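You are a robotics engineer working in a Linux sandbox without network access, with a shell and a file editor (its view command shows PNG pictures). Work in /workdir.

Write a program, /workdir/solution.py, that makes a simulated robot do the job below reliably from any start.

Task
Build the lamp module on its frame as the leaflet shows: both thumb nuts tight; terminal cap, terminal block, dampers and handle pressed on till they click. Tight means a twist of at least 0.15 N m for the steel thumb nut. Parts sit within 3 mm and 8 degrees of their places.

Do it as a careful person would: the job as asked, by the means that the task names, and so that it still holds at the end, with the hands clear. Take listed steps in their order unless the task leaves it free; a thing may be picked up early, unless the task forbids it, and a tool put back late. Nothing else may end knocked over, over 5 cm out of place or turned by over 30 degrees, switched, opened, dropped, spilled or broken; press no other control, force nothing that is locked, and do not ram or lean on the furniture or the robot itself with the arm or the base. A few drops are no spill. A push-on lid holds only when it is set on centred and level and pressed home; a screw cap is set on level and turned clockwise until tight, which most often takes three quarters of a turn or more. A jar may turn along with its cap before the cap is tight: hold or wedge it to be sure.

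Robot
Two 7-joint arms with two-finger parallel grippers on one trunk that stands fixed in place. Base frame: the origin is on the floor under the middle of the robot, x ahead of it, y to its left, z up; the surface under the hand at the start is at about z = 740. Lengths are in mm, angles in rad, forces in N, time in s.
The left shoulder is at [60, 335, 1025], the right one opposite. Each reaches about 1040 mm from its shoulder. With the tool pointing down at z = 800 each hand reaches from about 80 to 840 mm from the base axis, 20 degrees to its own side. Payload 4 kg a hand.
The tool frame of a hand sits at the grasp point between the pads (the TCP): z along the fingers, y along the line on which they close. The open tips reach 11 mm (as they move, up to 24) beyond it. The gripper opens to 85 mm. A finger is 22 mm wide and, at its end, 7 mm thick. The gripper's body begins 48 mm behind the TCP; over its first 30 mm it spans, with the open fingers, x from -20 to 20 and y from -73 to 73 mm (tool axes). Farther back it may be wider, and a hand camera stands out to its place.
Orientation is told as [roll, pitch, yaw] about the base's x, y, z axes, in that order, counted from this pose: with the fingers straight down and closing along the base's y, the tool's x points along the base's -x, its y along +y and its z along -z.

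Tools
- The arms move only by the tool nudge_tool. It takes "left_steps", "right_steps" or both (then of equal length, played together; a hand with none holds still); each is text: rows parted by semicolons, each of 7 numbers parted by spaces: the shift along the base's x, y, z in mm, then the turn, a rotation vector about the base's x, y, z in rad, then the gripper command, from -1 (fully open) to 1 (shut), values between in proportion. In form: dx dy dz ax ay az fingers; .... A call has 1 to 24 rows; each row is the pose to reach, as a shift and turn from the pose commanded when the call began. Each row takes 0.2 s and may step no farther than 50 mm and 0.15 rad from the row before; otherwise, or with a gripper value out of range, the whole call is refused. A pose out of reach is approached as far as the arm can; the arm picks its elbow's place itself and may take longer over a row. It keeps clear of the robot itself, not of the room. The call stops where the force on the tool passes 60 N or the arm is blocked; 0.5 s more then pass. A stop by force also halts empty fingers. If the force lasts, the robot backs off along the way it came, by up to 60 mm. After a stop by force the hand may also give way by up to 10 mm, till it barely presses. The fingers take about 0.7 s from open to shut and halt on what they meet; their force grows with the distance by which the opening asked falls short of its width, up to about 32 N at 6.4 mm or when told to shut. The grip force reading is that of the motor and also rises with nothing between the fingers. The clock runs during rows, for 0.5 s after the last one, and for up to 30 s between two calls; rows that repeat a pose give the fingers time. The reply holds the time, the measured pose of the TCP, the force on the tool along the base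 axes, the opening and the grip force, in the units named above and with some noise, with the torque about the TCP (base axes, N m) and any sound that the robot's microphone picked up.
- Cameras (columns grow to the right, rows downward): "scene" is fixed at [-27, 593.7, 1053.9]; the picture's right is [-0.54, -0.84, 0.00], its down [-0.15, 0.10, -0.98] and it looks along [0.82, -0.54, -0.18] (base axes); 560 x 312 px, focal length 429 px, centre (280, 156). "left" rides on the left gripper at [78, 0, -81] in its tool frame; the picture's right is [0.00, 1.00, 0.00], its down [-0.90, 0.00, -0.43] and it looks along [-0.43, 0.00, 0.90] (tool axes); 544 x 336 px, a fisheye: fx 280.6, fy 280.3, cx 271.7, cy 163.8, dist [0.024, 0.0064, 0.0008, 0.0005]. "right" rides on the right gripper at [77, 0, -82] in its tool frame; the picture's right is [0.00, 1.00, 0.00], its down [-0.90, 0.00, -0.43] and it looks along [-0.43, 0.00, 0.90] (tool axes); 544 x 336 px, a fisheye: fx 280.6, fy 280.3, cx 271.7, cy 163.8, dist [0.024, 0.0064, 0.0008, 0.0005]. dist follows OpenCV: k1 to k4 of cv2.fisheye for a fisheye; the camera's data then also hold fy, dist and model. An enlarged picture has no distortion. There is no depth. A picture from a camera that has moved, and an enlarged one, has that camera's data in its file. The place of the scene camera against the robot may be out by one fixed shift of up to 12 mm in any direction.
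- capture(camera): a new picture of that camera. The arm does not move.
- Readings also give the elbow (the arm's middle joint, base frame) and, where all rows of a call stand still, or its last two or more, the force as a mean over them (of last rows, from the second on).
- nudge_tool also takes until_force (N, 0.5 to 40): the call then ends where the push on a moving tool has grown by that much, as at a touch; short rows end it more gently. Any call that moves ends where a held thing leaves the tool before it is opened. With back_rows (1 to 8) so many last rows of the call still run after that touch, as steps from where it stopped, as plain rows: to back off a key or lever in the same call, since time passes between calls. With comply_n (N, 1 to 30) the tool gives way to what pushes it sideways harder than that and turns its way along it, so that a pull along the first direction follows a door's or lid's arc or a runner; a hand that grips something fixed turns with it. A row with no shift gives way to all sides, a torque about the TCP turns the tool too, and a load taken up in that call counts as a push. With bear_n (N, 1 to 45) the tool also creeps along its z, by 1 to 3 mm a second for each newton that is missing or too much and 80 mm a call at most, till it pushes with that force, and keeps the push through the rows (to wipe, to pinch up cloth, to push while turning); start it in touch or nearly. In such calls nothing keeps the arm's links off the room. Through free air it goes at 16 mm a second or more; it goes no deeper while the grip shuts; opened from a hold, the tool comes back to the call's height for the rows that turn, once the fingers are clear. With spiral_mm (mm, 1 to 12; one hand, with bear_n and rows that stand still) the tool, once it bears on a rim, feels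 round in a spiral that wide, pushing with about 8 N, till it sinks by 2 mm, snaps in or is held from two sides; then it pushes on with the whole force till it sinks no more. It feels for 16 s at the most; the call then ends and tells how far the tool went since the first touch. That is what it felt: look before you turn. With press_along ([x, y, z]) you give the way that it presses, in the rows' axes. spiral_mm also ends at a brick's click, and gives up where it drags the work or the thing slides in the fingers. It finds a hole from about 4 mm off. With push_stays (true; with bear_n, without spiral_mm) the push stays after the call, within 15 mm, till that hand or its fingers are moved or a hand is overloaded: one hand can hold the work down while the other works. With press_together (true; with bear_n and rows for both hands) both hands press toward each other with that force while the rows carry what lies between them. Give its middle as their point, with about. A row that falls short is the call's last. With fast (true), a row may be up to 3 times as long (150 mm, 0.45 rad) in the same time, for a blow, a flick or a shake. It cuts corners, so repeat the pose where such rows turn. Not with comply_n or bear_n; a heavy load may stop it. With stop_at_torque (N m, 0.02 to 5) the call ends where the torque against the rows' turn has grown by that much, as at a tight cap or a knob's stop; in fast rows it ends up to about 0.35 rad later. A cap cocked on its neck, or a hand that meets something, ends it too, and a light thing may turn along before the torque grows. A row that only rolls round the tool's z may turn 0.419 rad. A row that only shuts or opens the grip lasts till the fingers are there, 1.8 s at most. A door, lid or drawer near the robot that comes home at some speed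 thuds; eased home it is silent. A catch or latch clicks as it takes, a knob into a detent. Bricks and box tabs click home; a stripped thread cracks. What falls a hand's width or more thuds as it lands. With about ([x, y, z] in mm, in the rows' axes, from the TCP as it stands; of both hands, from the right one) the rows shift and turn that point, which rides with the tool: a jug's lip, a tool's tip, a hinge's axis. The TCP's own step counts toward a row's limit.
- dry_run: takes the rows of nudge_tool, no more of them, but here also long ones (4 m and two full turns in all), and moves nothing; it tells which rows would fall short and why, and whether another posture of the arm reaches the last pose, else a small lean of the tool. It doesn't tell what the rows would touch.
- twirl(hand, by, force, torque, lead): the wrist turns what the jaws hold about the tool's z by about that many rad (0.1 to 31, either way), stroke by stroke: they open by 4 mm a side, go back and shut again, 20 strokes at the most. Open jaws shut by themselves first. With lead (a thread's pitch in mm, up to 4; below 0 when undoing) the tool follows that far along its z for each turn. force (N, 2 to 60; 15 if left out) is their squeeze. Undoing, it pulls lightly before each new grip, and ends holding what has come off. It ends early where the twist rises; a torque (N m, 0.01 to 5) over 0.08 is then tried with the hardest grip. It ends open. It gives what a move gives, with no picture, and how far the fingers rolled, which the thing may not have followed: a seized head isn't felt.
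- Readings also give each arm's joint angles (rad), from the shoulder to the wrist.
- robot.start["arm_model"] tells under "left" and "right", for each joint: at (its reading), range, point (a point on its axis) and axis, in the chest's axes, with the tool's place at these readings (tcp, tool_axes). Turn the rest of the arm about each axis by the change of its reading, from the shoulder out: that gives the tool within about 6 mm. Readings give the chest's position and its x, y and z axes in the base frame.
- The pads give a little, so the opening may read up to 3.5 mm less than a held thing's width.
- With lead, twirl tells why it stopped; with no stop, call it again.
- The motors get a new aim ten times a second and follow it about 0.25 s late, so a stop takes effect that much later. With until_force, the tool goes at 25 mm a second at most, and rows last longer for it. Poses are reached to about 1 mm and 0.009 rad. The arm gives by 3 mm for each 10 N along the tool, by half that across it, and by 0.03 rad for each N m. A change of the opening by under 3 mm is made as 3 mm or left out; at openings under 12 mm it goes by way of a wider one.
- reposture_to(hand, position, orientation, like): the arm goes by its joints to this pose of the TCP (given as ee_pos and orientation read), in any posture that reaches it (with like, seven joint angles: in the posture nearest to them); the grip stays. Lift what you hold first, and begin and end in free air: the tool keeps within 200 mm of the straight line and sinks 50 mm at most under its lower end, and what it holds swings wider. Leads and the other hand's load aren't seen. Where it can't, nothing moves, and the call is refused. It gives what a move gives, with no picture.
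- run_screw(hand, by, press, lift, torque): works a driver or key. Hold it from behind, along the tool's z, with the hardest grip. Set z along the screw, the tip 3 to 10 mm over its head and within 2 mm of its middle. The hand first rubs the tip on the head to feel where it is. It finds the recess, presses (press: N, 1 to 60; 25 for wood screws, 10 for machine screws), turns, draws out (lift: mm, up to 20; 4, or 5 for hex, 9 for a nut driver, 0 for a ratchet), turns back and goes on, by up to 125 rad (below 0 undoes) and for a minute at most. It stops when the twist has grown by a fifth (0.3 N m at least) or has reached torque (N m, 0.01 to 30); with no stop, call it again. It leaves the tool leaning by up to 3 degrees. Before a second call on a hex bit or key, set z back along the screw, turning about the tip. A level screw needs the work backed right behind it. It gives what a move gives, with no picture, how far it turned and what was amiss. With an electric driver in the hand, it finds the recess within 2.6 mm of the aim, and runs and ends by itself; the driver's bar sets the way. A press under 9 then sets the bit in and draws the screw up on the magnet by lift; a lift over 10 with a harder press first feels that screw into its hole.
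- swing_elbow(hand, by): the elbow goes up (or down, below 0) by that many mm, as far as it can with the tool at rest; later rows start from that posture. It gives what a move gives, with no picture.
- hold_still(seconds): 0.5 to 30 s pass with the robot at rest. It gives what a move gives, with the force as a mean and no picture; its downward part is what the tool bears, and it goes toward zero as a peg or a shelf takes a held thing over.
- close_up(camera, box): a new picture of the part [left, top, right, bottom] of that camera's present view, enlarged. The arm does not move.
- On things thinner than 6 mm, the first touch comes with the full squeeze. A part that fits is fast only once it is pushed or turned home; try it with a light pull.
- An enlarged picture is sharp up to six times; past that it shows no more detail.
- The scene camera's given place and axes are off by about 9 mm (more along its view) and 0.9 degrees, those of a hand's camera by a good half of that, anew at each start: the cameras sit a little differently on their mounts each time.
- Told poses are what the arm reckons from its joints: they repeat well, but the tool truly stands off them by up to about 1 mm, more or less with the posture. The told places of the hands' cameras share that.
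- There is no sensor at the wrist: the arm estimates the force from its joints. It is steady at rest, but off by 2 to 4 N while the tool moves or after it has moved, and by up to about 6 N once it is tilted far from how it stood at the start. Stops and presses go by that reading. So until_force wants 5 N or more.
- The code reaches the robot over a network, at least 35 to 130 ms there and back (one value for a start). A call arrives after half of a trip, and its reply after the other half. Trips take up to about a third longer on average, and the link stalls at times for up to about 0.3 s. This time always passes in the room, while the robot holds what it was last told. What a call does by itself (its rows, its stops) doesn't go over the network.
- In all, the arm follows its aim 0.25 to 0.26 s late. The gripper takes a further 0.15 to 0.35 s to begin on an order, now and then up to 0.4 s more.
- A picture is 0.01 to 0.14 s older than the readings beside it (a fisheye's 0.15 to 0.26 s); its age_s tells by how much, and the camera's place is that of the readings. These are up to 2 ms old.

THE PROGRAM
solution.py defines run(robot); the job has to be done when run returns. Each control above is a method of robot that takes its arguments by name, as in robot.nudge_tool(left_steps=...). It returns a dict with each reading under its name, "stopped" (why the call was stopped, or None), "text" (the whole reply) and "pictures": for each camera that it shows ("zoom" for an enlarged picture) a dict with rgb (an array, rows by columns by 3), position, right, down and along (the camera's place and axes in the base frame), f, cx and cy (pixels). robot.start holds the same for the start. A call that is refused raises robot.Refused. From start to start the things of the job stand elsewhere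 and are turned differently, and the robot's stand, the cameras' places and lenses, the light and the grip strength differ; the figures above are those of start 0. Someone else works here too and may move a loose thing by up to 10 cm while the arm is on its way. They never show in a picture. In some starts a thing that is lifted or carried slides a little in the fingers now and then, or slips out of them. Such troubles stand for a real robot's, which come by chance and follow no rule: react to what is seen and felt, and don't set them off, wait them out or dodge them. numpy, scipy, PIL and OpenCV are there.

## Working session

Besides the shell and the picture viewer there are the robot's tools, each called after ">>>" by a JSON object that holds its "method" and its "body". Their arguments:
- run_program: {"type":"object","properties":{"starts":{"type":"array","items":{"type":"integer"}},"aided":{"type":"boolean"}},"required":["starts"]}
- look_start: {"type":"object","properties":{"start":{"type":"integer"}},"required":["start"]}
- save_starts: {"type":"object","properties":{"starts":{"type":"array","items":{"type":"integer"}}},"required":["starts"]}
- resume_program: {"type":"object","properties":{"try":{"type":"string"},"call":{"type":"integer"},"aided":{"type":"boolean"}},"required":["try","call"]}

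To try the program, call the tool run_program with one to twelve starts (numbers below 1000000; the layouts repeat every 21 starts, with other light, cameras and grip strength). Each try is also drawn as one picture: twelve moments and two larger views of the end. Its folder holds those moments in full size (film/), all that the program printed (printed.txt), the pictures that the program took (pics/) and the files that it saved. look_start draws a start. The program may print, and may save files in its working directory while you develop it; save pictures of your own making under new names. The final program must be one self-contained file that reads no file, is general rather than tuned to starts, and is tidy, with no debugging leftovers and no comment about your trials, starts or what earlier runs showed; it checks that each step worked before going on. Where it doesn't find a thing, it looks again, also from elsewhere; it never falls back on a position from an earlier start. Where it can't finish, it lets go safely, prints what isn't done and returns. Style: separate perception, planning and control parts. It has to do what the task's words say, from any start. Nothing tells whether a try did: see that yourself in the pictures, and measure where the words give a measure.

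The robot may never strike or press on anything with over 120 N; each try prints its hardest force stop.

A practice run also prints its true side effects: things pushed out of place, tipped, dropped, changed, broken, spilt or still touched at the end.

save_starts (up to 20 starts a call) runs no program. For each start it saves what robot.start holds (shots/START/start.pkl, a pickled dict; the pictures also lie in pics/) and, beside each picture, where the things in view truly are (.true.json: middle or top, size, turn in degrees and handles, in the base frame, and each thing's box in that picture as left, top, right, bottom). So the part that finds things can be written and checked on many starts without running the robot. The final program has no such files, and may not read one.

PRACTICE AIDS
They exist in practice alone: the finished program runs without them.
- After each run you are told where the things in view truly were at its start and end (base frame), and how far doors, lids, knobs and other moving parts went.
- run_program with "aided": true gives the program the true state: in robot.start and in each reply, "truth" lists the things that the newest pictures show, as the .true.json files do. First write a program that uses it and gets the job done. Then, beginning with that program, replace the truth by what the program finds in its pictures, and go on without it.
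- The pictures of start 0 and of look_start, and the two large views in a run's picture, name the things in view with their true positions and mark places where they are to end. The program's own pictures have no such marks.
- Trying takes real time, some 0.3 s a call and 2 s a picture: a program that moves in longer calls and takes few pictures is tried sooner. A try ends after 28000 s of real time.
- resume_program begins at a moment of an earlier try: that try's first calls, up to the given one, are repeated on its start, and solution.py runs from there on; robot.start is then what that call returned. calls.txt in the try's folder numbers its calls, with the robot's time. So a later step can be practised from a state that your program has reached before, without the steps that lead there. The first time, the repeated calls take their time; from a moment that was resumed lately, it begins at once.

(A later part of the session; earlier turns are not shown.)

```bash
cd /workdir && cat src/a_base.py src/b_models.py src/b_parts.py
```

```text
"""Builds the lamp module on its frame, in the order of the leaflet.

Lengths are in mm, angles in rad, forces in N.  A pose is a 4 x 4 matrix; `a_b` is the pose of b in a's axes.
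"""
import dataclasses
import functools
import itertools

import cv2
import numpy as np
from scipy.spatial import ConvexHull
from scipy.spatial.transform import Rotation

# ======================================================================================================
# Geometry
# ======================================================================================================

UP = np.array([0.0, 0.0, 1.0])
DOWN = np.diag([-1.0, 1.0, -1.0, 1.0])      # the tool's axes at orientation zero


def pose(shift=(0, 0, 0), turn=(0, 0, 0)):
    """Pose from a shift and a rotation vector."""
    m = np.eye(4)
    m[:3, :3] = cv2.Rodrigues(np.array(turn, float))[0]
    m[:3, 3] = shift
    return m


def poses(values):
    """Poses from rows of three shifts and a rotation vector."""
    m = np.tile(np.eye(4), (len(values), 1, 1))
    m[:, :3, :3], m[:, :3, 3] = Rotation.from_rotvec(values[:, 3:]).as_matrix(), values[:, :3]
    return m


def upright(x, y, z, yaw=0.0):
    return pose((x, y, z), (0, 0, yaw))


def raised(m, height):
    return pose((0, 0, height)) @ m


def inverse(m):
    out = np.eye(4)
    out[:3, :3] = m[:3, :3].T
    out[:3, 3] = -m[:3, :3].T @ m[:3, 3]
    return out


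def apply(m, points):
    return np.asarray(points, float) @ m[:3, :3].T + m[:3, 3]


def turn_of(m):
    return Rotation.from_matrix(m[:3, :3]).as_rotvec()


def yaw_of(m):
    return np.arctan2(m[..., 1, 0] - m[..., 0, 1], m[..., 0, 0] + m[..., 1, 1])


def tilt_of(m):
    return np.arccos(np.clip(m[..., 2, 2], -1, 1))


def wrap(angle, period=2 * np.pi):
    return (angle + period / 2) % period - period / 2


def norm(v):
    return float(np.linalg.norm(v))


def grid(*ranges):
    """All combinations of values from ranges given as (half width, step)."""
    return np.array(list(itertools.product(*[np.arange(-(half // step), half // step + 0.5) * step
                                             for half, step in ranges])))


def box(x0, x1, y0, y1, z0, z1, bevel=0.0):
    """Corner points of a box whose edges are bevelled."""
    low, high = np.minimum([x0, y0, z0], [x1, y1, z1]), np.maximum([x0, y0, z0], [x1, y1, z1])
    signs = np.array(list(itertools.product((-1, 1), repeat=3)), float)
    middle, half = (low + high) / 2, (high - low) / 2
    if not bevel:
        return middle + signs * half
    return np.vstack([middle + signs * (half - bevel * (1 - axis)) for axis in np.eye(3)])


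def circle(x, y, z, radius, n=32):
    a = np.arange(n) * 2 * np.pi / n
    return np.column_stack([x + radius * np.cos(a), y + radius * np.sin(a), np.full(n, z)])


def lathe(x, y, profile, n=32):
    """Points of an upright round body; profile lists (radius, height)."""
    return np.vstack([circle(x, y, z, r, n) for r, z in profile])


def rectangle(x0, x1, y0, y1, z):
    return np.array([[x0, y0, z], [x1, y0, z], [x1, y1, z], [x0, y1, z]], float)


class Shape:
    """A rigid thing: convex solids that show edges, flat marks on it, and solids that only hide things."""

    def __init__(self, solids=(), marks=(), hidden=(), creases=True):
        self.points = np.vstack([*solids, *marks, *hidden])
        self.bodies, self.planes, self.balls = [*solids, *hidden], [], []
        edges, first = [], 0
        for number, points in enumerate(solids):
            edges += self._solid_edges(self._add_solid(points), first, number, creases)
            first += len(points)
        for points in marks:
            facing = np.cross(points[1] - points[0], points[2] - points[1])
            facing /= norm(facing)
            edges += [(first + i, first + (i + 1) % len(points), -1, True, facing, facing) for i in range(len(points))]
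            first += len(points)
        for points in hidden:
            self._add_solid(points)
        self.start, self.end, self.owner, self.crease, self.side_a, self.side_b = map(np.array, zip(*edges))

    def _add_solid(self, points):
        hull = ConvexHull(points)
        self.planes.append(np.unique(hull.equations.round(6), axis=0))
        middle = (points.min(0) + points.max(0)) / 2
        self.balls.append((middle, np.linalg.norm(points - middle, axis=1).max()))
        return hull

    @staticmethod
    def _solid_edges(hull, first, number, creases):
        edges = []
        for face, (corners, neighbours) in enumerate(zip(hull.simplices, hull.neighbors)):
            for k, other in enumerate(neighbours):
                a, b = hull.equations[face, :3], hull.equations[other, :3]
                if other > face and a @ b < 0.99999:
                    i, j = np.delete(corners, k)
                    edges.append((first + i, first + j, number, creases and a @ b < 0.85, a, b))
        return edges

    def hides(self, eye, points, owners=None, margin=0.0):
        """Which points lie behind or inside this shape as seen from eye (all in the shape's axes)."""
        hidden = np.zeros(len(points), bool)
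        rays = eye - points
        rays /= np.linalg.norm(rays, axis=1, keepdims=True)
        for number, (planes, (middle, radius)) in enumerate(zip(self.planes, self.balls)):
            near = ~hidden & (np.linalg.norm(np.cross(middle - points, rays), axis=1) < radius + margin)
            if owners is not None:
                near &= owners != number
            if not near.any():
                continue
            height = points[near] @ planes[:, :3].T + planes[:, 3] - margin
            rate = rays[near] @ planes[:, :3].T
            crossing = -height / np.where(np.abs(rate) < 1e-9, 1e-9, rate)
            enter = np.where(rate <= -1e-9, crossing, -np.inf).max(1)
            leave = np.where(rate > -1e-9, crossing, np.inf).min(1)
            hidden[near] = leave > np.maximum(enter, 0.15 + 3 * margin)
        return hidden

    def edge_samples(self, eye, spacing):
        """Samples on the edges that eye can see: (edge numbers, fractions along them)."""
        a, b = self.points[self.start], self.points[self.end]
        sight = eye - a
        sight /= np.linalg.norm(sight, axis=1, keepdims=True)
        front_a, front_b = (sight * self.side_a).sum(1), (sight * self.side_b).sum(1)
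        shown = (front_a * front_b < 0) | (self.crease & (np.minimum(front_a, front_b) > 0.12))
        reach = np.cumsum(np.linalg.norm(b - a, axis=1) * shown)
        along = np.arange(spacing / 2, reach[-1], spacing)
        edges = np.searchsorted(reach, along)
        fractions = 1 - (reach[edges] - along) / np.linalg.norm(b - a, axis=1)[edges]
        seen = ~self.hides(eye, self.at(edges, fractions), self.owner[edges])
        return edges[seen], fractions[seen]

    def at(self, edges, fractions):
        a, b = self.points[self.start[edges]], self.points[self.end[edges]]
        return a + (b - a) * fractions[:, None]


# ======================================================================================================
# What the things look like.  Each has its origin under its middle; the frame has it under the lamp's place.
# ======================================================================================================

BOTH = (-1, 1)
FLOOR = 6.0
STUDS = [(-38, 0), (38, 0)]


def slot_guides(x, y, half_long, half_short, top, along_x):
    boxes = []
    for s in BOTH:
        walls = [(s * half_long, s * (half_long + 2.5), -half_short - 2.5, half_short + 2.5)]
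        walls += [(s * (half_long - 3.5), s * half_long, q * half_short, q * (half_short + 2.5)) for q in BOTH]
        for u0, u1, v0, v1 in walls:
            if not along_x:
                u0, u1, v0, v1 = v0, v1, u0, u1
            boxes.append(box(x + u0, x + u1, y + v0, y + v1, FLOOR, top))
    return boxes


def corner_guides(half, arm, top):
    return [wall for s in BOTH for q in BOTH
            for wall in (box(s * half, s * (half + 2.5), q * (half - arm), q * (half + 2.5), FLOOR, top),
                         box(s * (half - arm), s * half, q * half, q * (half + 2.5), FLOOR, top))]


def frame_shape():
    solids = [box(-84, 91, s * 42.5, s * 45, FLOOR, 9.4) for s in BOTH]
    solids += [box(x, x + 2.5, -42.5, 42.5, FLOOR, 9.4) for x in (-84, 88.5)]
    for x, y in STUDS:
        solids += [lathe(x, y, [(4.45, FLOOR), (4.45, 25.1)], 20), lathe(x, y, [(2.5, 25.1), (2.5, 36.5), (1.5, 38)], 20)]
    solids += [lathe(x, s * y, [(2.97, FLOOR), (2.97, 14.6), (2, 16)], 20) for x, y in ((-70, 16), (-54, 31)) for s in BOTH]
    marks = [circle(x, s * 35, FLOOR + 0.15, 2.94, 20) for x in (-75, 40) for s in BOTH]
    marks += [rectangle(-61.1, -46.9, -3.55, 3.55, FLOOR + 0.05), circle(0, 0, FLOOR + 0.05, 13.93)]
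    hidden = [box(-84, 91, -45, 45, 0, FLOOR - 0.2)] + corner_guides(16.6, 4.2, 9.5) + corner_guides(26.6, 5.5, 25.5)
    hidden += [box(s * 20.3, s * 26.6, q * 20.3, q * 26.6, FLOOR, 19) for s in BOTH for q in BOTH]
    hidden += slot_guides(0, 35.5, 20.6, 3.1, 16.5, True) + slot_guides(0, -35.5, 20.6, 3.1, 16.5, True)
    hidden += slot_guides(56, 0, 22.6, 6.1, 15.5, False) + slot_guides(76, 20, 12.6, 8.1, 12.5, False)
    hidden += slot_guides(76, -20, 11.6, 3.1, 15.5, False)
    return Shape(solids, marks, hidden)


def holder_shape():
    slots = [(-55, 20.6, 3.1), (-20, 20.6, 3.1), (17, 22.6, 6.1), (54.5, 11.6, 3.1)]
    guides = [wall for x, half_long, half_short in slots for wall in slot_guides(x, 0, half_long + 0.5, half_short + 0.5, 17.5, False)]
    return Shape([box(-72, 72, -35, 35, 0, 7.5, 0.8)], hidden=guides, creases=False)


FRAME_SHAPE = frame_shape()
HOLDER_SHAPE = holder_shape()
DOME = [(22.4 * np.cos(a), 6.1 + 28.2 * np.sin(a)) for a in np.linspace(0.02, 1.16, 14)]
GLASS_SHAPE = Shape([box(-16, 16, -16, 16, 0, 10, 1.0)],
              [circle(0, 0, 10.1, 12.75), rectangle(-15.1, 15.1, -15.1, 15.1, 10.01)], creases=False)
LAMP_SHAPE = Shape([box(-26, 26, -26, 26, 0, 6.4, 0.85), lathe(0, 0, DOME), lathe(0, 0, [(9, 31), (9, 47.1), (8.45, 47.7)]),
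              lathe(0, 0, [(2.32, 47.7), (2.32, 54.7), (1.25, 56)], 16)], creases=False)
SCREEN_SHAPE = Shape([box(-20, 20, -2.5, 2.5, 0, 28, 0.82)], hidden=[box(-15.5, 15.5, -3.1, 3.1, 4, 22)], creases=False)
PLATE_SHAPE = Shape([box(-46, 46, -28.9, 28.9, 0, 3, 0.3)] + [box(-17.4, 17.4, s * 26.8, s * 29, 3, 14, 0.3) for s in BOTH],
              [circle(0, 0, 3, 23.67), circle(-38, 0, 3, 3.13, 20), circle(38, 0, 3, 3.13, 20)], creases=False)
NUT_SHAPE = Shape([lathe(0, 0, [(7.5, 0), (7.5, 2.65)]), lathe(0, 0, [(5.47, 2.65), (5.47, 20.2)]),
             lathe(0, 0, [(11.28, 20.2), (11.28, 30)])], [circle(0, 0, 30, 2.69, 20)])
CAP_SHAPE = Shape([lathe(0, 0, [(7.7, 0), (7.96, 0.3), (7.96, 15.35), (7.3, 16)])], creases=False)
DUCT_SHAPE = Shape([box(-22, 22, -5.5, 5.5, 0, 32, 0.85)], creases=False)
BLOCK_SHAPE = Shape([box(-7.5, 7.5, -12, 12, 0, 24, 0.65)],
              [circle(0, s * 6.1, 24.05, r, 20) for s in BOTH for r in (2.2, 3.43)], creases=False)
CARD_SHAPE = Shape([box(-11, 11, -2.5, 2.5, 0, 28, 0.85), box(-4.5, 4.5, -2.9, 2.9, 13.3, 21.9)], creases=False)
DAMPER_SHAPE = Shape([lathe(0, 0, [(7.2, 0), (7.46, 0.3), (7.46, 15.35), (6.8, 16)])], creases=False)
HANDLE_SHAPE = Shape([lathe(0, s * 16, [(5.96, 0), (5.96, 30.5)]) for s in BOTH] + [box(-6, 6, -22.95, 22.95, 28, 39.1, 2.55)],
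               creases=False)


def tip_depth(gap):
    """How far the finger tips stand beyond the TCP at this opening."""
    return np.sqrt(57 ** 2 - (gap / 2 - 6) ** 2) - 32.5


def finger_solids(gap, s):
    """Pad, the rib behind it, knuckle and links of one finger, in tool axes."""
    y, tip = gap / 2, tip_depth(gap)
    outline = [(q * (6.3 + 4.7 * np.cos(a)), 4.7 * (1 - np.sin(a))) for q in BOTH for a in np.linspace(0, np.pi / 2, 5)]
    pad = [(x, s * (y + out), tip - up) for x, up in outline + [(-11, 37.4), (11, 37.4)] for out in (0, 6.6)]
    rib = [(q * 7.5, s * (y + out), tip - up) for q in BOTH
           for out, up in ((6.6, 7.1), (10.85, 7.1), (13.25, 10.7), (13.25, 36), (6.6, 36))]
    knuckle = [(q * 14, s * (y + out), tip - up) for q in BOTH
               for out, up in ((1, 38), (14, 36.5), (28, 41), (32, 47), (1, 52), (32, 52))]
    links = [(q * 14, s * (y + out), tip - 52) for q in BOTH for out in (1, 32)]
    links += [(q * 20, s * (y + out), tip - 62) for q in BOTH for out in (0, 38)]
    links += [(q * 20, s * out, -85) for q in BOTH for out in (6, 72)]
    return [np.array(points) for points in (pad, rib, knuckle, links)]


HAND_BODY = [box(-20, 20, -42, 42, -48, -95), box(-39, 39, -42, 42, -95, -170),
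             box(58, 98, -17, 17, -78, -118), box(-55, -28, -17, 17, -79, -135)]


@functools.lru_cache(maxsize=64)
def _fingers_shape(gap):
    left, right = finger_solids(gap, -1), finger_solids(gap, 1)
    return Shape(left[:2] + right[:2], hidden=left[2:] + right[2:])


def fingers_shape(gap):
    return _fingers_shape(round(gap, 1))


# ======================================================================================================
# The parts and the leaflet's steps
# ======================================================================================================

@dataclasses.dataclass(frozen=True)
class Faces:
    """Two opposite faces by which a part may be gripped.  A round part has lines for faces."""
    heading: float              # the way in which the fingers close, in the part's axes
    width: float
    half_length: float
    low: float
    high: float
    floor: float = -np.inf      # the fingers stay above this height on the part


@dataclasses.dataclass(frozen=True, eq=False)
class Kind:
    name: str
    shape: Shape
    ways: int                   # so many turns about its upright axis fit the seat alike
    faces: tuple
    entry: float                # so high above its seat it first meets guides, pins or studs
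    fastening: str = "loose"    # or "click", or "thread"
    sidestep: tuple = (0, 0)    # it comes down this far beside its seat, to pass its neighbours

    @property
    def is_round(self):
        return self.ways == ROUND

    @property
    def turns(self):
        return np.array([upright(0, 0, 0, k * 2 * np.pi / self.ways) for k in range(self.ways)])


ROUND = 24
ALONG_X, ALONG_Y = 0.0, np.pi / 2

GLASS = Kind("front glass", GLASS_SHAPE, 4, (Faces(ALONG_Y, 32, 15, 1, 9),), 3.5)
LAMP = Kind("lamp", LAMP_SHAPE, 4, tuple(Faces(k * np.pi / 12, 18, 0, 32, 47, 33.5) for k in range(6)), 6.5)
SCREEN = Kind("vent screen", SCREEN_SHAPE, 2, (Faces(ALONG_X, 40, 2, 1, 27), Faces(ALONG_Y, 6, 19, 1, 27)), 10.5)
PLATE = Kind("clamp plate", PLATE_SHAPE, 2, (Faces(ALONG_Y, 58, 17, 0, 14),), 13)
NUT = Kind("thumb nut", NUT_SHAPE, ROUND, (Faces(ALONG_Y, 22.6, 0, 20, 30, 18),), 10, "thread")
CAP = Kind("terminal cap", CAP_SHAPE, ROUND, (Faces(ALONG_Y, 16, 0, 1, 15),), 8.5, "click")
DUCT = Kind("air duct", DUCT_SHAPE, 2, (Faces(ALONG_X, 44, 5, 1, 31), Faces(ALONG_Y, 11, 21, 1, 31)), 9.5,
            sidestep=(3, 0))
BLOCK = Kind("terminal block", BLOCK_SHAPE, 2, (Faces(ALONG_X, 15, 11, 1, 23), Faces(ALONG_Y, 24, 7, 1, 23)), 6.5, "click")
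CARD = Kind("hour counter card", CARD_SHAPE, 2, (Faces(ALONG_Y, 5.5, 10, 1, 27),), 9.5)
DAMPER = Kind("damper", DAMPER_SHAPE, ROUND, (Faces(ALONG_Y, 15, 0, 1, 15),), 10, "click", sidestep=(-3, 0))
HANDLE = Kind("handle", HANDLE_SHAPE, 2, (Faces(ALONG_X, 12, 21, 29, 38), Faces(ALONG_Y, 46, 4, 30, 37)), 10, "click")

# The kind of part and its seat in the frame's axes, in the leaflet's order.
STEPS = [(GLASS, upright(0, 0, FLOOR)),
         (LAMP, upright(0, 0, 19)),
         *[(SCREEN, upright(0, s * 35.5, FLOOR)) for s in BOTH],
         (PLATE, upright(0, 0, 25.2)),
         *[(NUT, upright(x, y, 28)) for x, y in STUDS],
         (CAP, upright(0, 0, 67)),
         (DUCT, upright(56, 0, FLOOR, np.pi / 2)),
         (BLOCK, upright(76, 20, FLOOR)),
         (CARD, upright(76, -20, FLOOR, np.pi / 2)),
         *[(DAMPER, upright(-54, s * 31, FLOOR)) for s in BOTH],
         (HANDLE, upright(-70, 0, FLOOR))]
```

```bash
cd /workdir && cat src/c_view.py src/d_find.py src/f_plan.py
```

```text
# ======================================================================================================
# Perception: pictures and edge fitting
# ======================================================================================================

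def told_camera(picture):
    axes = np.column_stack([picture["right"], picture["down"], picture["along"]])
    return pose(picture["position"], Rotation.from_matrix(axes).as_rotvec())


class View:
    """One picture of a hand camera, with the poses that camera and tool had for it."""

    def __init__(self, picture, told_mount, mount, gap):
        self.rgb = np.ascontiguousarray(picture["rgb"][:, :, :3])
        self.focal = np.array([picture["f"], picture.get("fy", picture["f"])], float)
        self.centre = np.array([picture["cx"], picture["cy"]], float) - 0.5
        self.distortion = np.array(picture["dist"], float) if picture.get("model") == "fisheye" else None
        self.tool = told_camera(picture) @ inverse(told_mount)
        self.camera = self.tool @ mount
        self.gap = gap
        self.tone = cv2.GaussianBlur(np.sqrt(self.rgb.astype(np.float32) + 8), (0, 0), 0.8)

    def edge_field(self):
        """Thinned edges as vectors at twice their angle, so that both signs of contrast count alike."""
        slopes = [cv2.Sobel(self.tone, cv2.CV_32F, *way, scale=1 / 8) for way in ((1, 0), (0, 1))]
        dx, dy = (2 * slope - slope.mean(2, keepdims=True) for slope in slopes)
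        power = (dx * dx + dy * dy).mean(2)
        peak = cv2.dilate(power, np.ones((3, 3), np.uint8)) + 1e-9
        weight = (power / peak) ** 2 / (peak + 0.2 ** 2)
        return np.dstack([(dx * dx - dy * dy).mean(2) * weight, 2 * (dx * dy).mean(2) * weight])

    def pixels(self, points):
        """Picture places of points given in the camera's axes."""
        if self.distortion is None:
            return points[:, :2] / np.maximum(points[:, 2:], 1e-3) * self.focal + self.centre
        return fisheye_pixels(points, self.focal, self.centre, self.distortion)

    def project(self, points):
        return self.pixels(apply(inverse(self.camera), np.atleast_2d(points)))

    def screens(self, others):
        """All that may hide an edge, the fingers too, each with its pose in the camera's axes."""
        return [(shape, inverse(self.camera) @ place) for shape, place in [(fingers_shape(self.gap), self.tool), *others]]

    def contains(self, pixels, border=2):
        return ((pixels > border) & (pixels < np.array(self.rgb.shape[1::-1]) - 1 - border)).all(-1)


def fisheye_pixels(points, focal, centre, distortion):
    off_axis = np.maximum(np.hypot(points[:, 0], points[:, 1]), 1e-9)
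    angle = np.arctan2(off_axis, points[:, 2])
    bent = angle * np.polyval([*distortion[::-1], 1.0], angle ** 2)
    return points[:, :2] * (bent / off_axis)[:, None] * focal + centre


def sample(image, pixels):
    pixels = pixels.astype(np.float32)
    return cv2.remap(image, pixels[..., 0], pixels[..., 1], cv2.INTER_LINEAR, borderMode=cv2.BORDER_REPLICATE)


class Trace:
    """The edges of a shape laid over one view, with the picture's edge strength across each of them."""

    STEP = 0.5

    def __init__(self, view, shape, camera_shape, screens, reach_mm, spacing_px=6):
        scale = view.focal[0] / norm(apply(camera_shape, shape.points.mean(0)))
        self.view, self.shape, self.scale = view, shape, scale
        edges, fractions = shape.edge_samples(inverse(camera_shape)[:3, 3], spacing_px / scale)
        points = apply(camera_shape, shape.at(edges, fractions))
        keep = view.contains(view.pixels(points), 4) & (points[:, 2] > 20)
        for screen, camera_screen in screens:
            screen_camera = inverse(camera_screen)
            keep[keep] = ~screen.hides(screen_camera[:3, 3], apply(screen_camera, points[keep]), margin=0.4)
        self.edges, self.fractions = edges[keep], fractions[keep]
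        self.points = shape.at(self.edges, self.fractions)
        self.pixels = view.pixels(points[keep])
        ahead = view.pixels(apply(camera_shape, shape.at(self.edges, self.fractions + 0.01))) - self.pixels
        tangents = ahead / np.maximum(np.linalg.norm(ahead, axis=1, keepdims=True), 1e-12)
        self.normals = tangents[:, ::-1] * [1, -1]
        count = int(np.ceil(max(reach_mm * scale, 5) / self.STEP))
        self.offsets = np.arange(-count, count + 1) * self.STEP
        self.strength = self._strength(tangents, count) if len(self.edges) else np.zeros((0, 2 * count + 1))

    def _strength(self, tangents, count):
        across = np.arange(-count - 2, count + 3) * self.STEP
        lines = self.pixels[:, None] + self.normals[:, None] * across[:, None]
        tone = sum(sample(self.view.tone, lines + k * tangents[:, None]) for k in (-2.4, -1.2, 0, 1.2, 2.4)) / 5
        slope = (tone[:, 4:] - tone[:, :-4]) / (4 * self.STEP)
        grey = slope.mean(2)
        slope = np.sqrt(grey ** 2 + 4 * slope.var(2))
        peak = cv2.dilate(slope, np.ones((1, 7), np.uint8))
        return (slope / np.maximum(peak, 1e-6)) ** 6 * peak ** 2 / (peak ** 2 + 0.15 ** 2)

    def shift(self, camera_shape, points=None):
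        """How far each sample moves across its edge when the shape takes another pose."""
        moved = self.view.pixels(apply(camera_shape, self.points if points is None else points))
        return ((moved - self.pixels) * self.normals).sum(1)

    def pull(self, shift, width):
        """Where the picture draws each sample to, and how firmly (0 to 1)."""
        weight = self.strength * np.exp(-0.5 * ((self.offsets - shift[:, None]) / width) ** 2)
        total = weight.sum(1) + 1e-9
        return weight @ self.offsets / total, total / (total + 0.8)

    def support(self, shift, width=1.2):
        """Each sample's edge strength (0 to 1) at its place."""
        return (self.strength * np.exp(-0.5 * ((self.offsets - shift[:, None]) / width) ** 2)).max(1, initial=0)


def fit_edges(scene, spread, reach_mm, guess=None):
    """Finds the values that lay model edges best onto picture edges.

    scene(values) lists (view, shape, camera_shape, screens); the values are expected within `spread` of zero.
    Returns the values and, for each entry of the scene, the share of its edges that the picture bears out.
    """
    spread = np.array(spread, float)
    values = np.zeros(len(spread)) if guess is None else np.array(guess, float)
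    while True:
        traces = [Trace(*entry, reach_mm) for entry in scene(values)]
        nudged = [scene(values + 1e-3 * step) for step in np.diag(spread)]
        slopes = [np.column_stack([trace.shift(entries[k][2]) for entries in nudged]) / 1e-3
                  for k, trace in enumerate(traces)]
        change = np.zeros(len(spread))
        for share in (0.5, 0.5, 0.4, 0.4, 0.3, 0.3, 0.2, 0.2, 0.15, 0.15):
            normal, gradient = np.eye(len(spread)), -values / spread
            for trace, slope in zip(traces, slopes):
                width = max(share * reach_mm * trace.scale, 1.2)
                goal, firmness = trace.pull(slope @ change, width)
                weighted = slope.T * firmness / (4 * width ** 2)
                normal, gradient = normal + weighted @ slope, gradient + weighted @ goal
            change = np.linalg.solve(normal, gradient)
        values = values + change * spread
        if reach_mm <= 0.6:
            return values, [float(t.support(s @ change).sum() / max(len(s), 12)) for t, s in zip(traces, slopes)]
        reach_mm = max(reach_mm / 2, 0.6)


def match_edges(view, shape, camera_shape, changes, blur_mm, screens=()):
    """Scores many poses (camera_shape @ change) by how well the shape's edges meet edges of like direction."""
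    trace = Trace(view, shape, camera_shape, screens, 0.6, 10)
    if len(trace.points) < 8:
        return np.zeros(len(changes))
    chosen = np.linspace(0, len(trace.points) - 1, min(len(trace.points), 160)).astype(int)
    points, normals = trace.points[chosen], trace.normals[chosen]
    field = cv2.GaussianBlur(view.edge_field, (0, 0), max(blur_mm * trace.scale, 0.8))
    tried = camera_shape @ changes
    moved = points @ tried[:, :3, :3].transpose(0, 2, 1) + tried[:, None, :3, 3]
    found = sample(field, view.pixels(moved.reshape(-1, 3)).reshape(len(tried), -1, 2))
    doubled = np.column_stack([normals[:, 0] ** 2 - normals[:, 1] ** 2, 2 * normals[:, 0] * normals[:, 1]])
    return np.sqrt(np.maximum((found * doubled).sum(2), 0)).mean(1)


# ======================================================================================================
# Perception: the camera's mount, things on the bench, the part in the hand
# ======================================================================================================

def fit_mount(views, told_mount):
    """The camera's true pose in the tool, from views of the fingers.  Returns it with the edges' support."""
    camera_tool, fingers = inverse(told_mount), [fingers_shape(view.gap) for view in views]
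    offsets = grid((15, 1.5), (15, 1.5), (18, 3))
    changes = inverse(camera_tool) @ poses(np.hstack([offsets, 0 * offsets])) @ camera_tool
    scores = sum(match_edges(view, shape, camera_tool, changes, 0.8) for view, shape in zip(views, fingers))

    def placed(values):
        return pose(values[:3]) @ camera_tool @ pose(turn=values[3:])

    def scene(values):
        return [(view, shape, placed(values), ()) for view, shape in zip(views, fingers)]

    values, support = fit_edges(scene, [8, 8, 8, 0.012, 0.012, 0.012], 2.4, [*offsets[scores.argmax()], 0, 0, 0])
    return inverse(placed(values)), min(support)


def locate(views, shape, guess, spread, others=(), search=None, about=None, reach_mm=1.5):
    """Refines a thing's pose.  Returns it with the support of its edges.

    `spread` is its doubt as three shifts and three turns in the axes `about` (the base's, at the thing, if not given);
    `search` lists such changes to be tried first.
    """
    about = pose(guess[:3, 3]) if about is None else about
    screens = [view.screens(others) for view in views]

    def placed(values):
        return about @ pose(values[:3], values[3:]) @ inverse(about) @ guess

    def scene(values):
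        return [(view, shape, inverse(view.camera) @ placed(values), hiding) for view, hiding in zip(views, screens)]

    start = None
    if search is not None:
        changes = inverse(guess) @ about @ poses(search) @ inverse(about) @ guess
        start = search[sum(match_edges(*entry[:3], changes, 0.8, entry[3]) for entry in scene(np.zeros(6))).argmax()]
    values, support = fit_edges(scene, spread, reach_mm, start)
    return placed(values), float(np.mean(support))


def plane_search(shift, turn=0.0, step=1.5, turn_step=0.05):
    """Changes of a pose that keep it on the bench."""
    x, y, yaw = grid((shift, step), (shift, step), (turn, turn_step)).T
    return np.column_stack([x, y, 0 * x, 0 * x, 0 * x, yaw])


# ======================================================================================================
# Planning: reach, clearance and the choice of a grasp
# ======================================================================================================

SIDES = {"left": 1, "right": -1}
WRIST_LENGTH = 309.5        # from the wrist joint to the TCP
WRIST_REACH = 722.0         # from the shoulder, with the elbow still a little bent
YAW_RANGE = 2.3             # either way from the middle of the last joint's range


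def wrist_offset(side, tools):
    return tools[..., :3, 3] - WRIST_LENGTH * tools[..., :3, 2] - [60, 335 * SIDES[side], 1025]


def middle_yaw(side, tools):
    offset = wrist_offset(side, tools)
    return 2.75 * SIDES[side] + np.arctan2(offset[..., 1], offset[..., 0])


def wrist_roll(side, tools):
    """How far the last joint stands from the middle of its range."""
    return wrap(yaw_of(tools @ DOWN) - middle_yaw(side, tools))


def within_reach(side, tools, reach=WRIST_REACH):
    """Leans tool poses about their TCP until the arm reaches them.  Returns them with the angles that took."""
    tools, total = np.array(tools).reshape(-1, 4, 4), 0.0
    for _ in range(3):
        offset = wrist_offset(side, tools)
        distance = np.linalg.norm(offset, axis=1, keepdims=True)
        axis = np.cross(tools[:, :3, 2], offset / distance)
        turn = axis / ((axis ** 2).sum(1, keepdims=True) + 1e-3) * np.maximum(distance - reach, 0) / WRIST_LENGTH
        tools[:, :3, :3] = Rotation.from_rotvec(turn).as_matrix() @ tools[:, :3, :3]
        total = total + np.linalg.norm(turn, axis=1)
    return tools, total


def posture_costs(side, tools, most_lean):
    """The nearest poses that the arm reaches, and how awkward each is; infinite where it can't be done."""
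    distance = np.linalg.norm(wrist_offset(side, tools), axis=-1).ravel()
    reached, lean = within_reach(side, tools)
    offset, roll = wrist_offset(side, reached), np.abs(wrist_roll(side, reached))
    outward = (reached[:, :2, 2] * offset[:, :2]).sum(1) / np.linalg.norm(offset[:, :2], axis=1)
    cost = (np.clip(distance - 690, 0, 32) / 35) ** 2 + (lean / 0.04) ** 2 + (np.maximum(roll - 1.5, 0) / 1.2) ** 2
    cost[(lean > most_lean) | (roll > YAW_RANGE) | (outward < -0.4) | (reached[:, 2, 2] > -0.55)] = np.inf
    return reached.reshape(tools.shape), cost.reshape(tools.shape[:-2])


def wire_points(points, spacing):
    """Points along all edges of a convex solid."""
    corners = ConvexHull(points).simplices
    pairs = np.unique(np.sort(np.vstack([corners[:, :2], corners[:, 1:], corners[:, ::2]]), axis=1), axis=0)
    return np.vstack([np.linspace(a, b, int(norm(b - a) / spacing) + 2) for a, b in points[pairs]])


@functools.lru_cache(maxsize=64)
def hand_cloud(*gaps):
    """Points that outline the hand at each of these openings, in tool axes."""
    clouds = [wire_points(solid, spacing) for gap in gaps for s in BOTH
              for solid, spacing in zip(finger_solids(gap, s), (2.5, 2.5, 4, 6))]
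    cloud = np.vstack(clouds + [wire_points(solid, 9) for solid in HAND_BODY])
    return cloud[np.unique((cloud / 1.5).round(), axis=0, return_index=True)[1]]


class Relief:
    """The heights of all that stands round a site, grown by several margins."""

    CELL, HALF = 0.5, 160
    MARGINS = ((0.5, 0.5), (1.5, 1.2), (3.0, 1.8), (6.0, 2.4))      # sideways and upward
    COSTS = (0.0, 0.4, 1.5, 4.0, np.inf)                            # by the number of margins broken

    def __init__(self, site, table, obstacles):
        self.corner = site[:2, 3] - self.HALF
        heights = np.full((int(2 * self.HALF / self.CELL),) * 2, table, np.float32)
        for shape, place in obstacles:
            for body, planes in zip(shape.bodies, shape.planes):
                self._raise(heights, apply(place, body), planes @ inverse(place))
        sizes = [2 * int(side / self.CELL) + 1 for side, _ in self.MARGINS]
        self.levels = np.dstack([cv2.dilate(heights, cv2.getStructuringElement(cv2.MORPH_ELLIPSE, (size, size))) + up
                                 for size, (_, up) in zip(sizes, self.MARGINS)])

    def _cells(self, points):
        return np.clip(((points[:, :2] - self.corner) / self.CELL).round().astype(int), 0, int(2 * self.HALF / self.CELL) - 1)

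    def _raise(self, heights, points, planes):
        cells = self._cells(points)
        window = np.s_[cells[:, 0].min():cells[:, 0].max() + 1, cells[:, 1].min():cells[:, 1].max() + 1]
        spots = np.moveaxis(np.mgrid[window], 0, -1) * self.CELL + self.corner
        slant = np.where(np.abs(planes[:, 2]) < 1e-6, 1e-6, planes[:, 2])
        crossing = -(spots @ planes[:, :2].T + planes[:, 3]) / slant
        top, bottom = crossing[..., slant > 0].min(-1), crossing[..., slant < 0].max(-1)
        heights[window] = np.maximum(heights[window], np.where(top > bottom, top, -np.inf))

    def rise_needed(self, points):
        """How far the points have to go up to keep each of the margins."""
        cells = self._cells(points)
        return (self.levels[cells[:, 0], cells[:, 1]] - points[:, 2:]).max(0)

    def cost(self, tool, cloud):
        return self.COSTS[int((self.rise_needed(apply(tool, cloud)) > 0).sum())]


@dataclasses.dataclass
class Grasp:
    part_tool: np.ndarray
    width: float
    cost: float

    @property
    def open_gap(self):
        return min(max(self.width + 10, 14), 85)

    @property
    def release_gap(self):
        return max(self.width + 5, 13)


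@functools.lru_cache(maxsize=None)
def grasps_of(kind, most_lean=0.65):
    """The grasps that put enough of the pads on the part.  Central, upright ones that the camera sees from above are best."""
    found = []
    for faces in kind.faces:
        along = np.arange(-faces.half_length, faces.half_length + 0.1)
        spots = np.array([(u, 0, z) for u in along for z in np.arange(faces.low + 0.25, faces.high, 0.5)])
        spot_area = 0.5 * max(1, 8 / len(along))
        pad_half = 8.5 if faces.half_length else 6.5
        leans = grid((most_lean, 0.09))[:, 0]
        offsets = grid((faces.half_length + 6, 2 if faces.half_length < 12 else 4))[:, 0]
        if kind.fastening == "thread":
            leans = offsets = [0.0]
        for lean, u, z in itertools.product(leans, offsets, np.arange(faces.high - 3, max(faces.low - 3, faces.high - 19), -1.5)):
            faces_tip = pose((u, 0, z), (0, lean, 0)) @ DOWN
            on_pad = apply(inverse(faces_tip), spots)
            covered = (np.abs(on_pad[:, 0]) < pad_half) & (on_pad[:, 2] < -0.5) & (on_pad[:, 2] > -36)
            area = covered.sum() * spot_area
            if area < 35 or z - 11 * abs(np.sin(lean)) < faces.floor:
                continue
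            off_centre = abs(spots[covered, 0].mean()) + 0.6 * abs(on_pad[covered, 0].mean())
            cost = 90 / area + (off_centre / (10 if kind.fastening == "loose" else 5)) ** 2
            cost += (lean / 0.55) ** 2 + 0.6 * (0.66 - lean) ** 2
            part_tool = upright(0, 0, 0, faces.heading - ALONG_Y) @ faces_tip @ pose((0, 0, -tip_depth(faces.width)))
            found.append(Grasp(part_tool, faces.width, cost))
    return found


@dataclasses.dataclass
class Site:
    """Where a grasp has to work: the poses that the part may have there, and what stands round it."""
    places: np.ndarray
    relief: Relief
    is_pick: bool
    extra_costs: np.ndarray = 0.0

    def options(self, side, grasps):
        tools = self.places[None] @ np.array([grasp.part_tool for grasp in grasps])[:, None]
        tools, costs = posture_costs(side, tools, 0.14 if self.is_pick else 0.03)
        return tools, costs + self.extra_costs

    def best(self, grasp, tools, costs, bound):
        """The cheapest of one grasp's options once clearance is counted: (cost, number)."""
        cloud = hand_cloud(grasp.width, grasp.open_gap if self.is_pick else grasp.release_gap)
        best = (np.inf, 0)
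        for number in np.argsort(costs):
            if costs[number] >= min(bound, best[0]):
                break
            best = min(best, (costs[number] + self.relief.cost(tools[number], cloud), number))
        return best


@dataclasses.dataclass
class Plan:
    side: str
    grasp: Grasp
    places: list        # the part's pose at each site
    cost: float


def plan_grasp(grasps, sites, sides=tuple(SIDES)):
    """The best hand and grasp that work at all the sites, or None."""
    plan, bound = None, 40.0
    options = {side: [site.options(side, grasps) for site in sites] for side in sides}
    least = [(grasp.cost + sum(costs[k].min() for _, costs in options[side]), side, k)
             for side in sides for k, grasp in enumerate(grasps)]
    for cost, side, k in sorted(least):
        if cost >= bound:
            break
        places = []
        for site, (tools, costs) in reversed(list(zip(sites, options[side]))):
            cost -= costs[k].min()
            site_cost, number = site.best(grasps[k], tools[k], costs[k], bound - cost)
            cost += site_cost
            places.insert(0, site.places[number])
            if cost >= bound:
                break
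        else:
            plan, bound = Plan(side, grasps[k], places, cost), cost
    return plan
```

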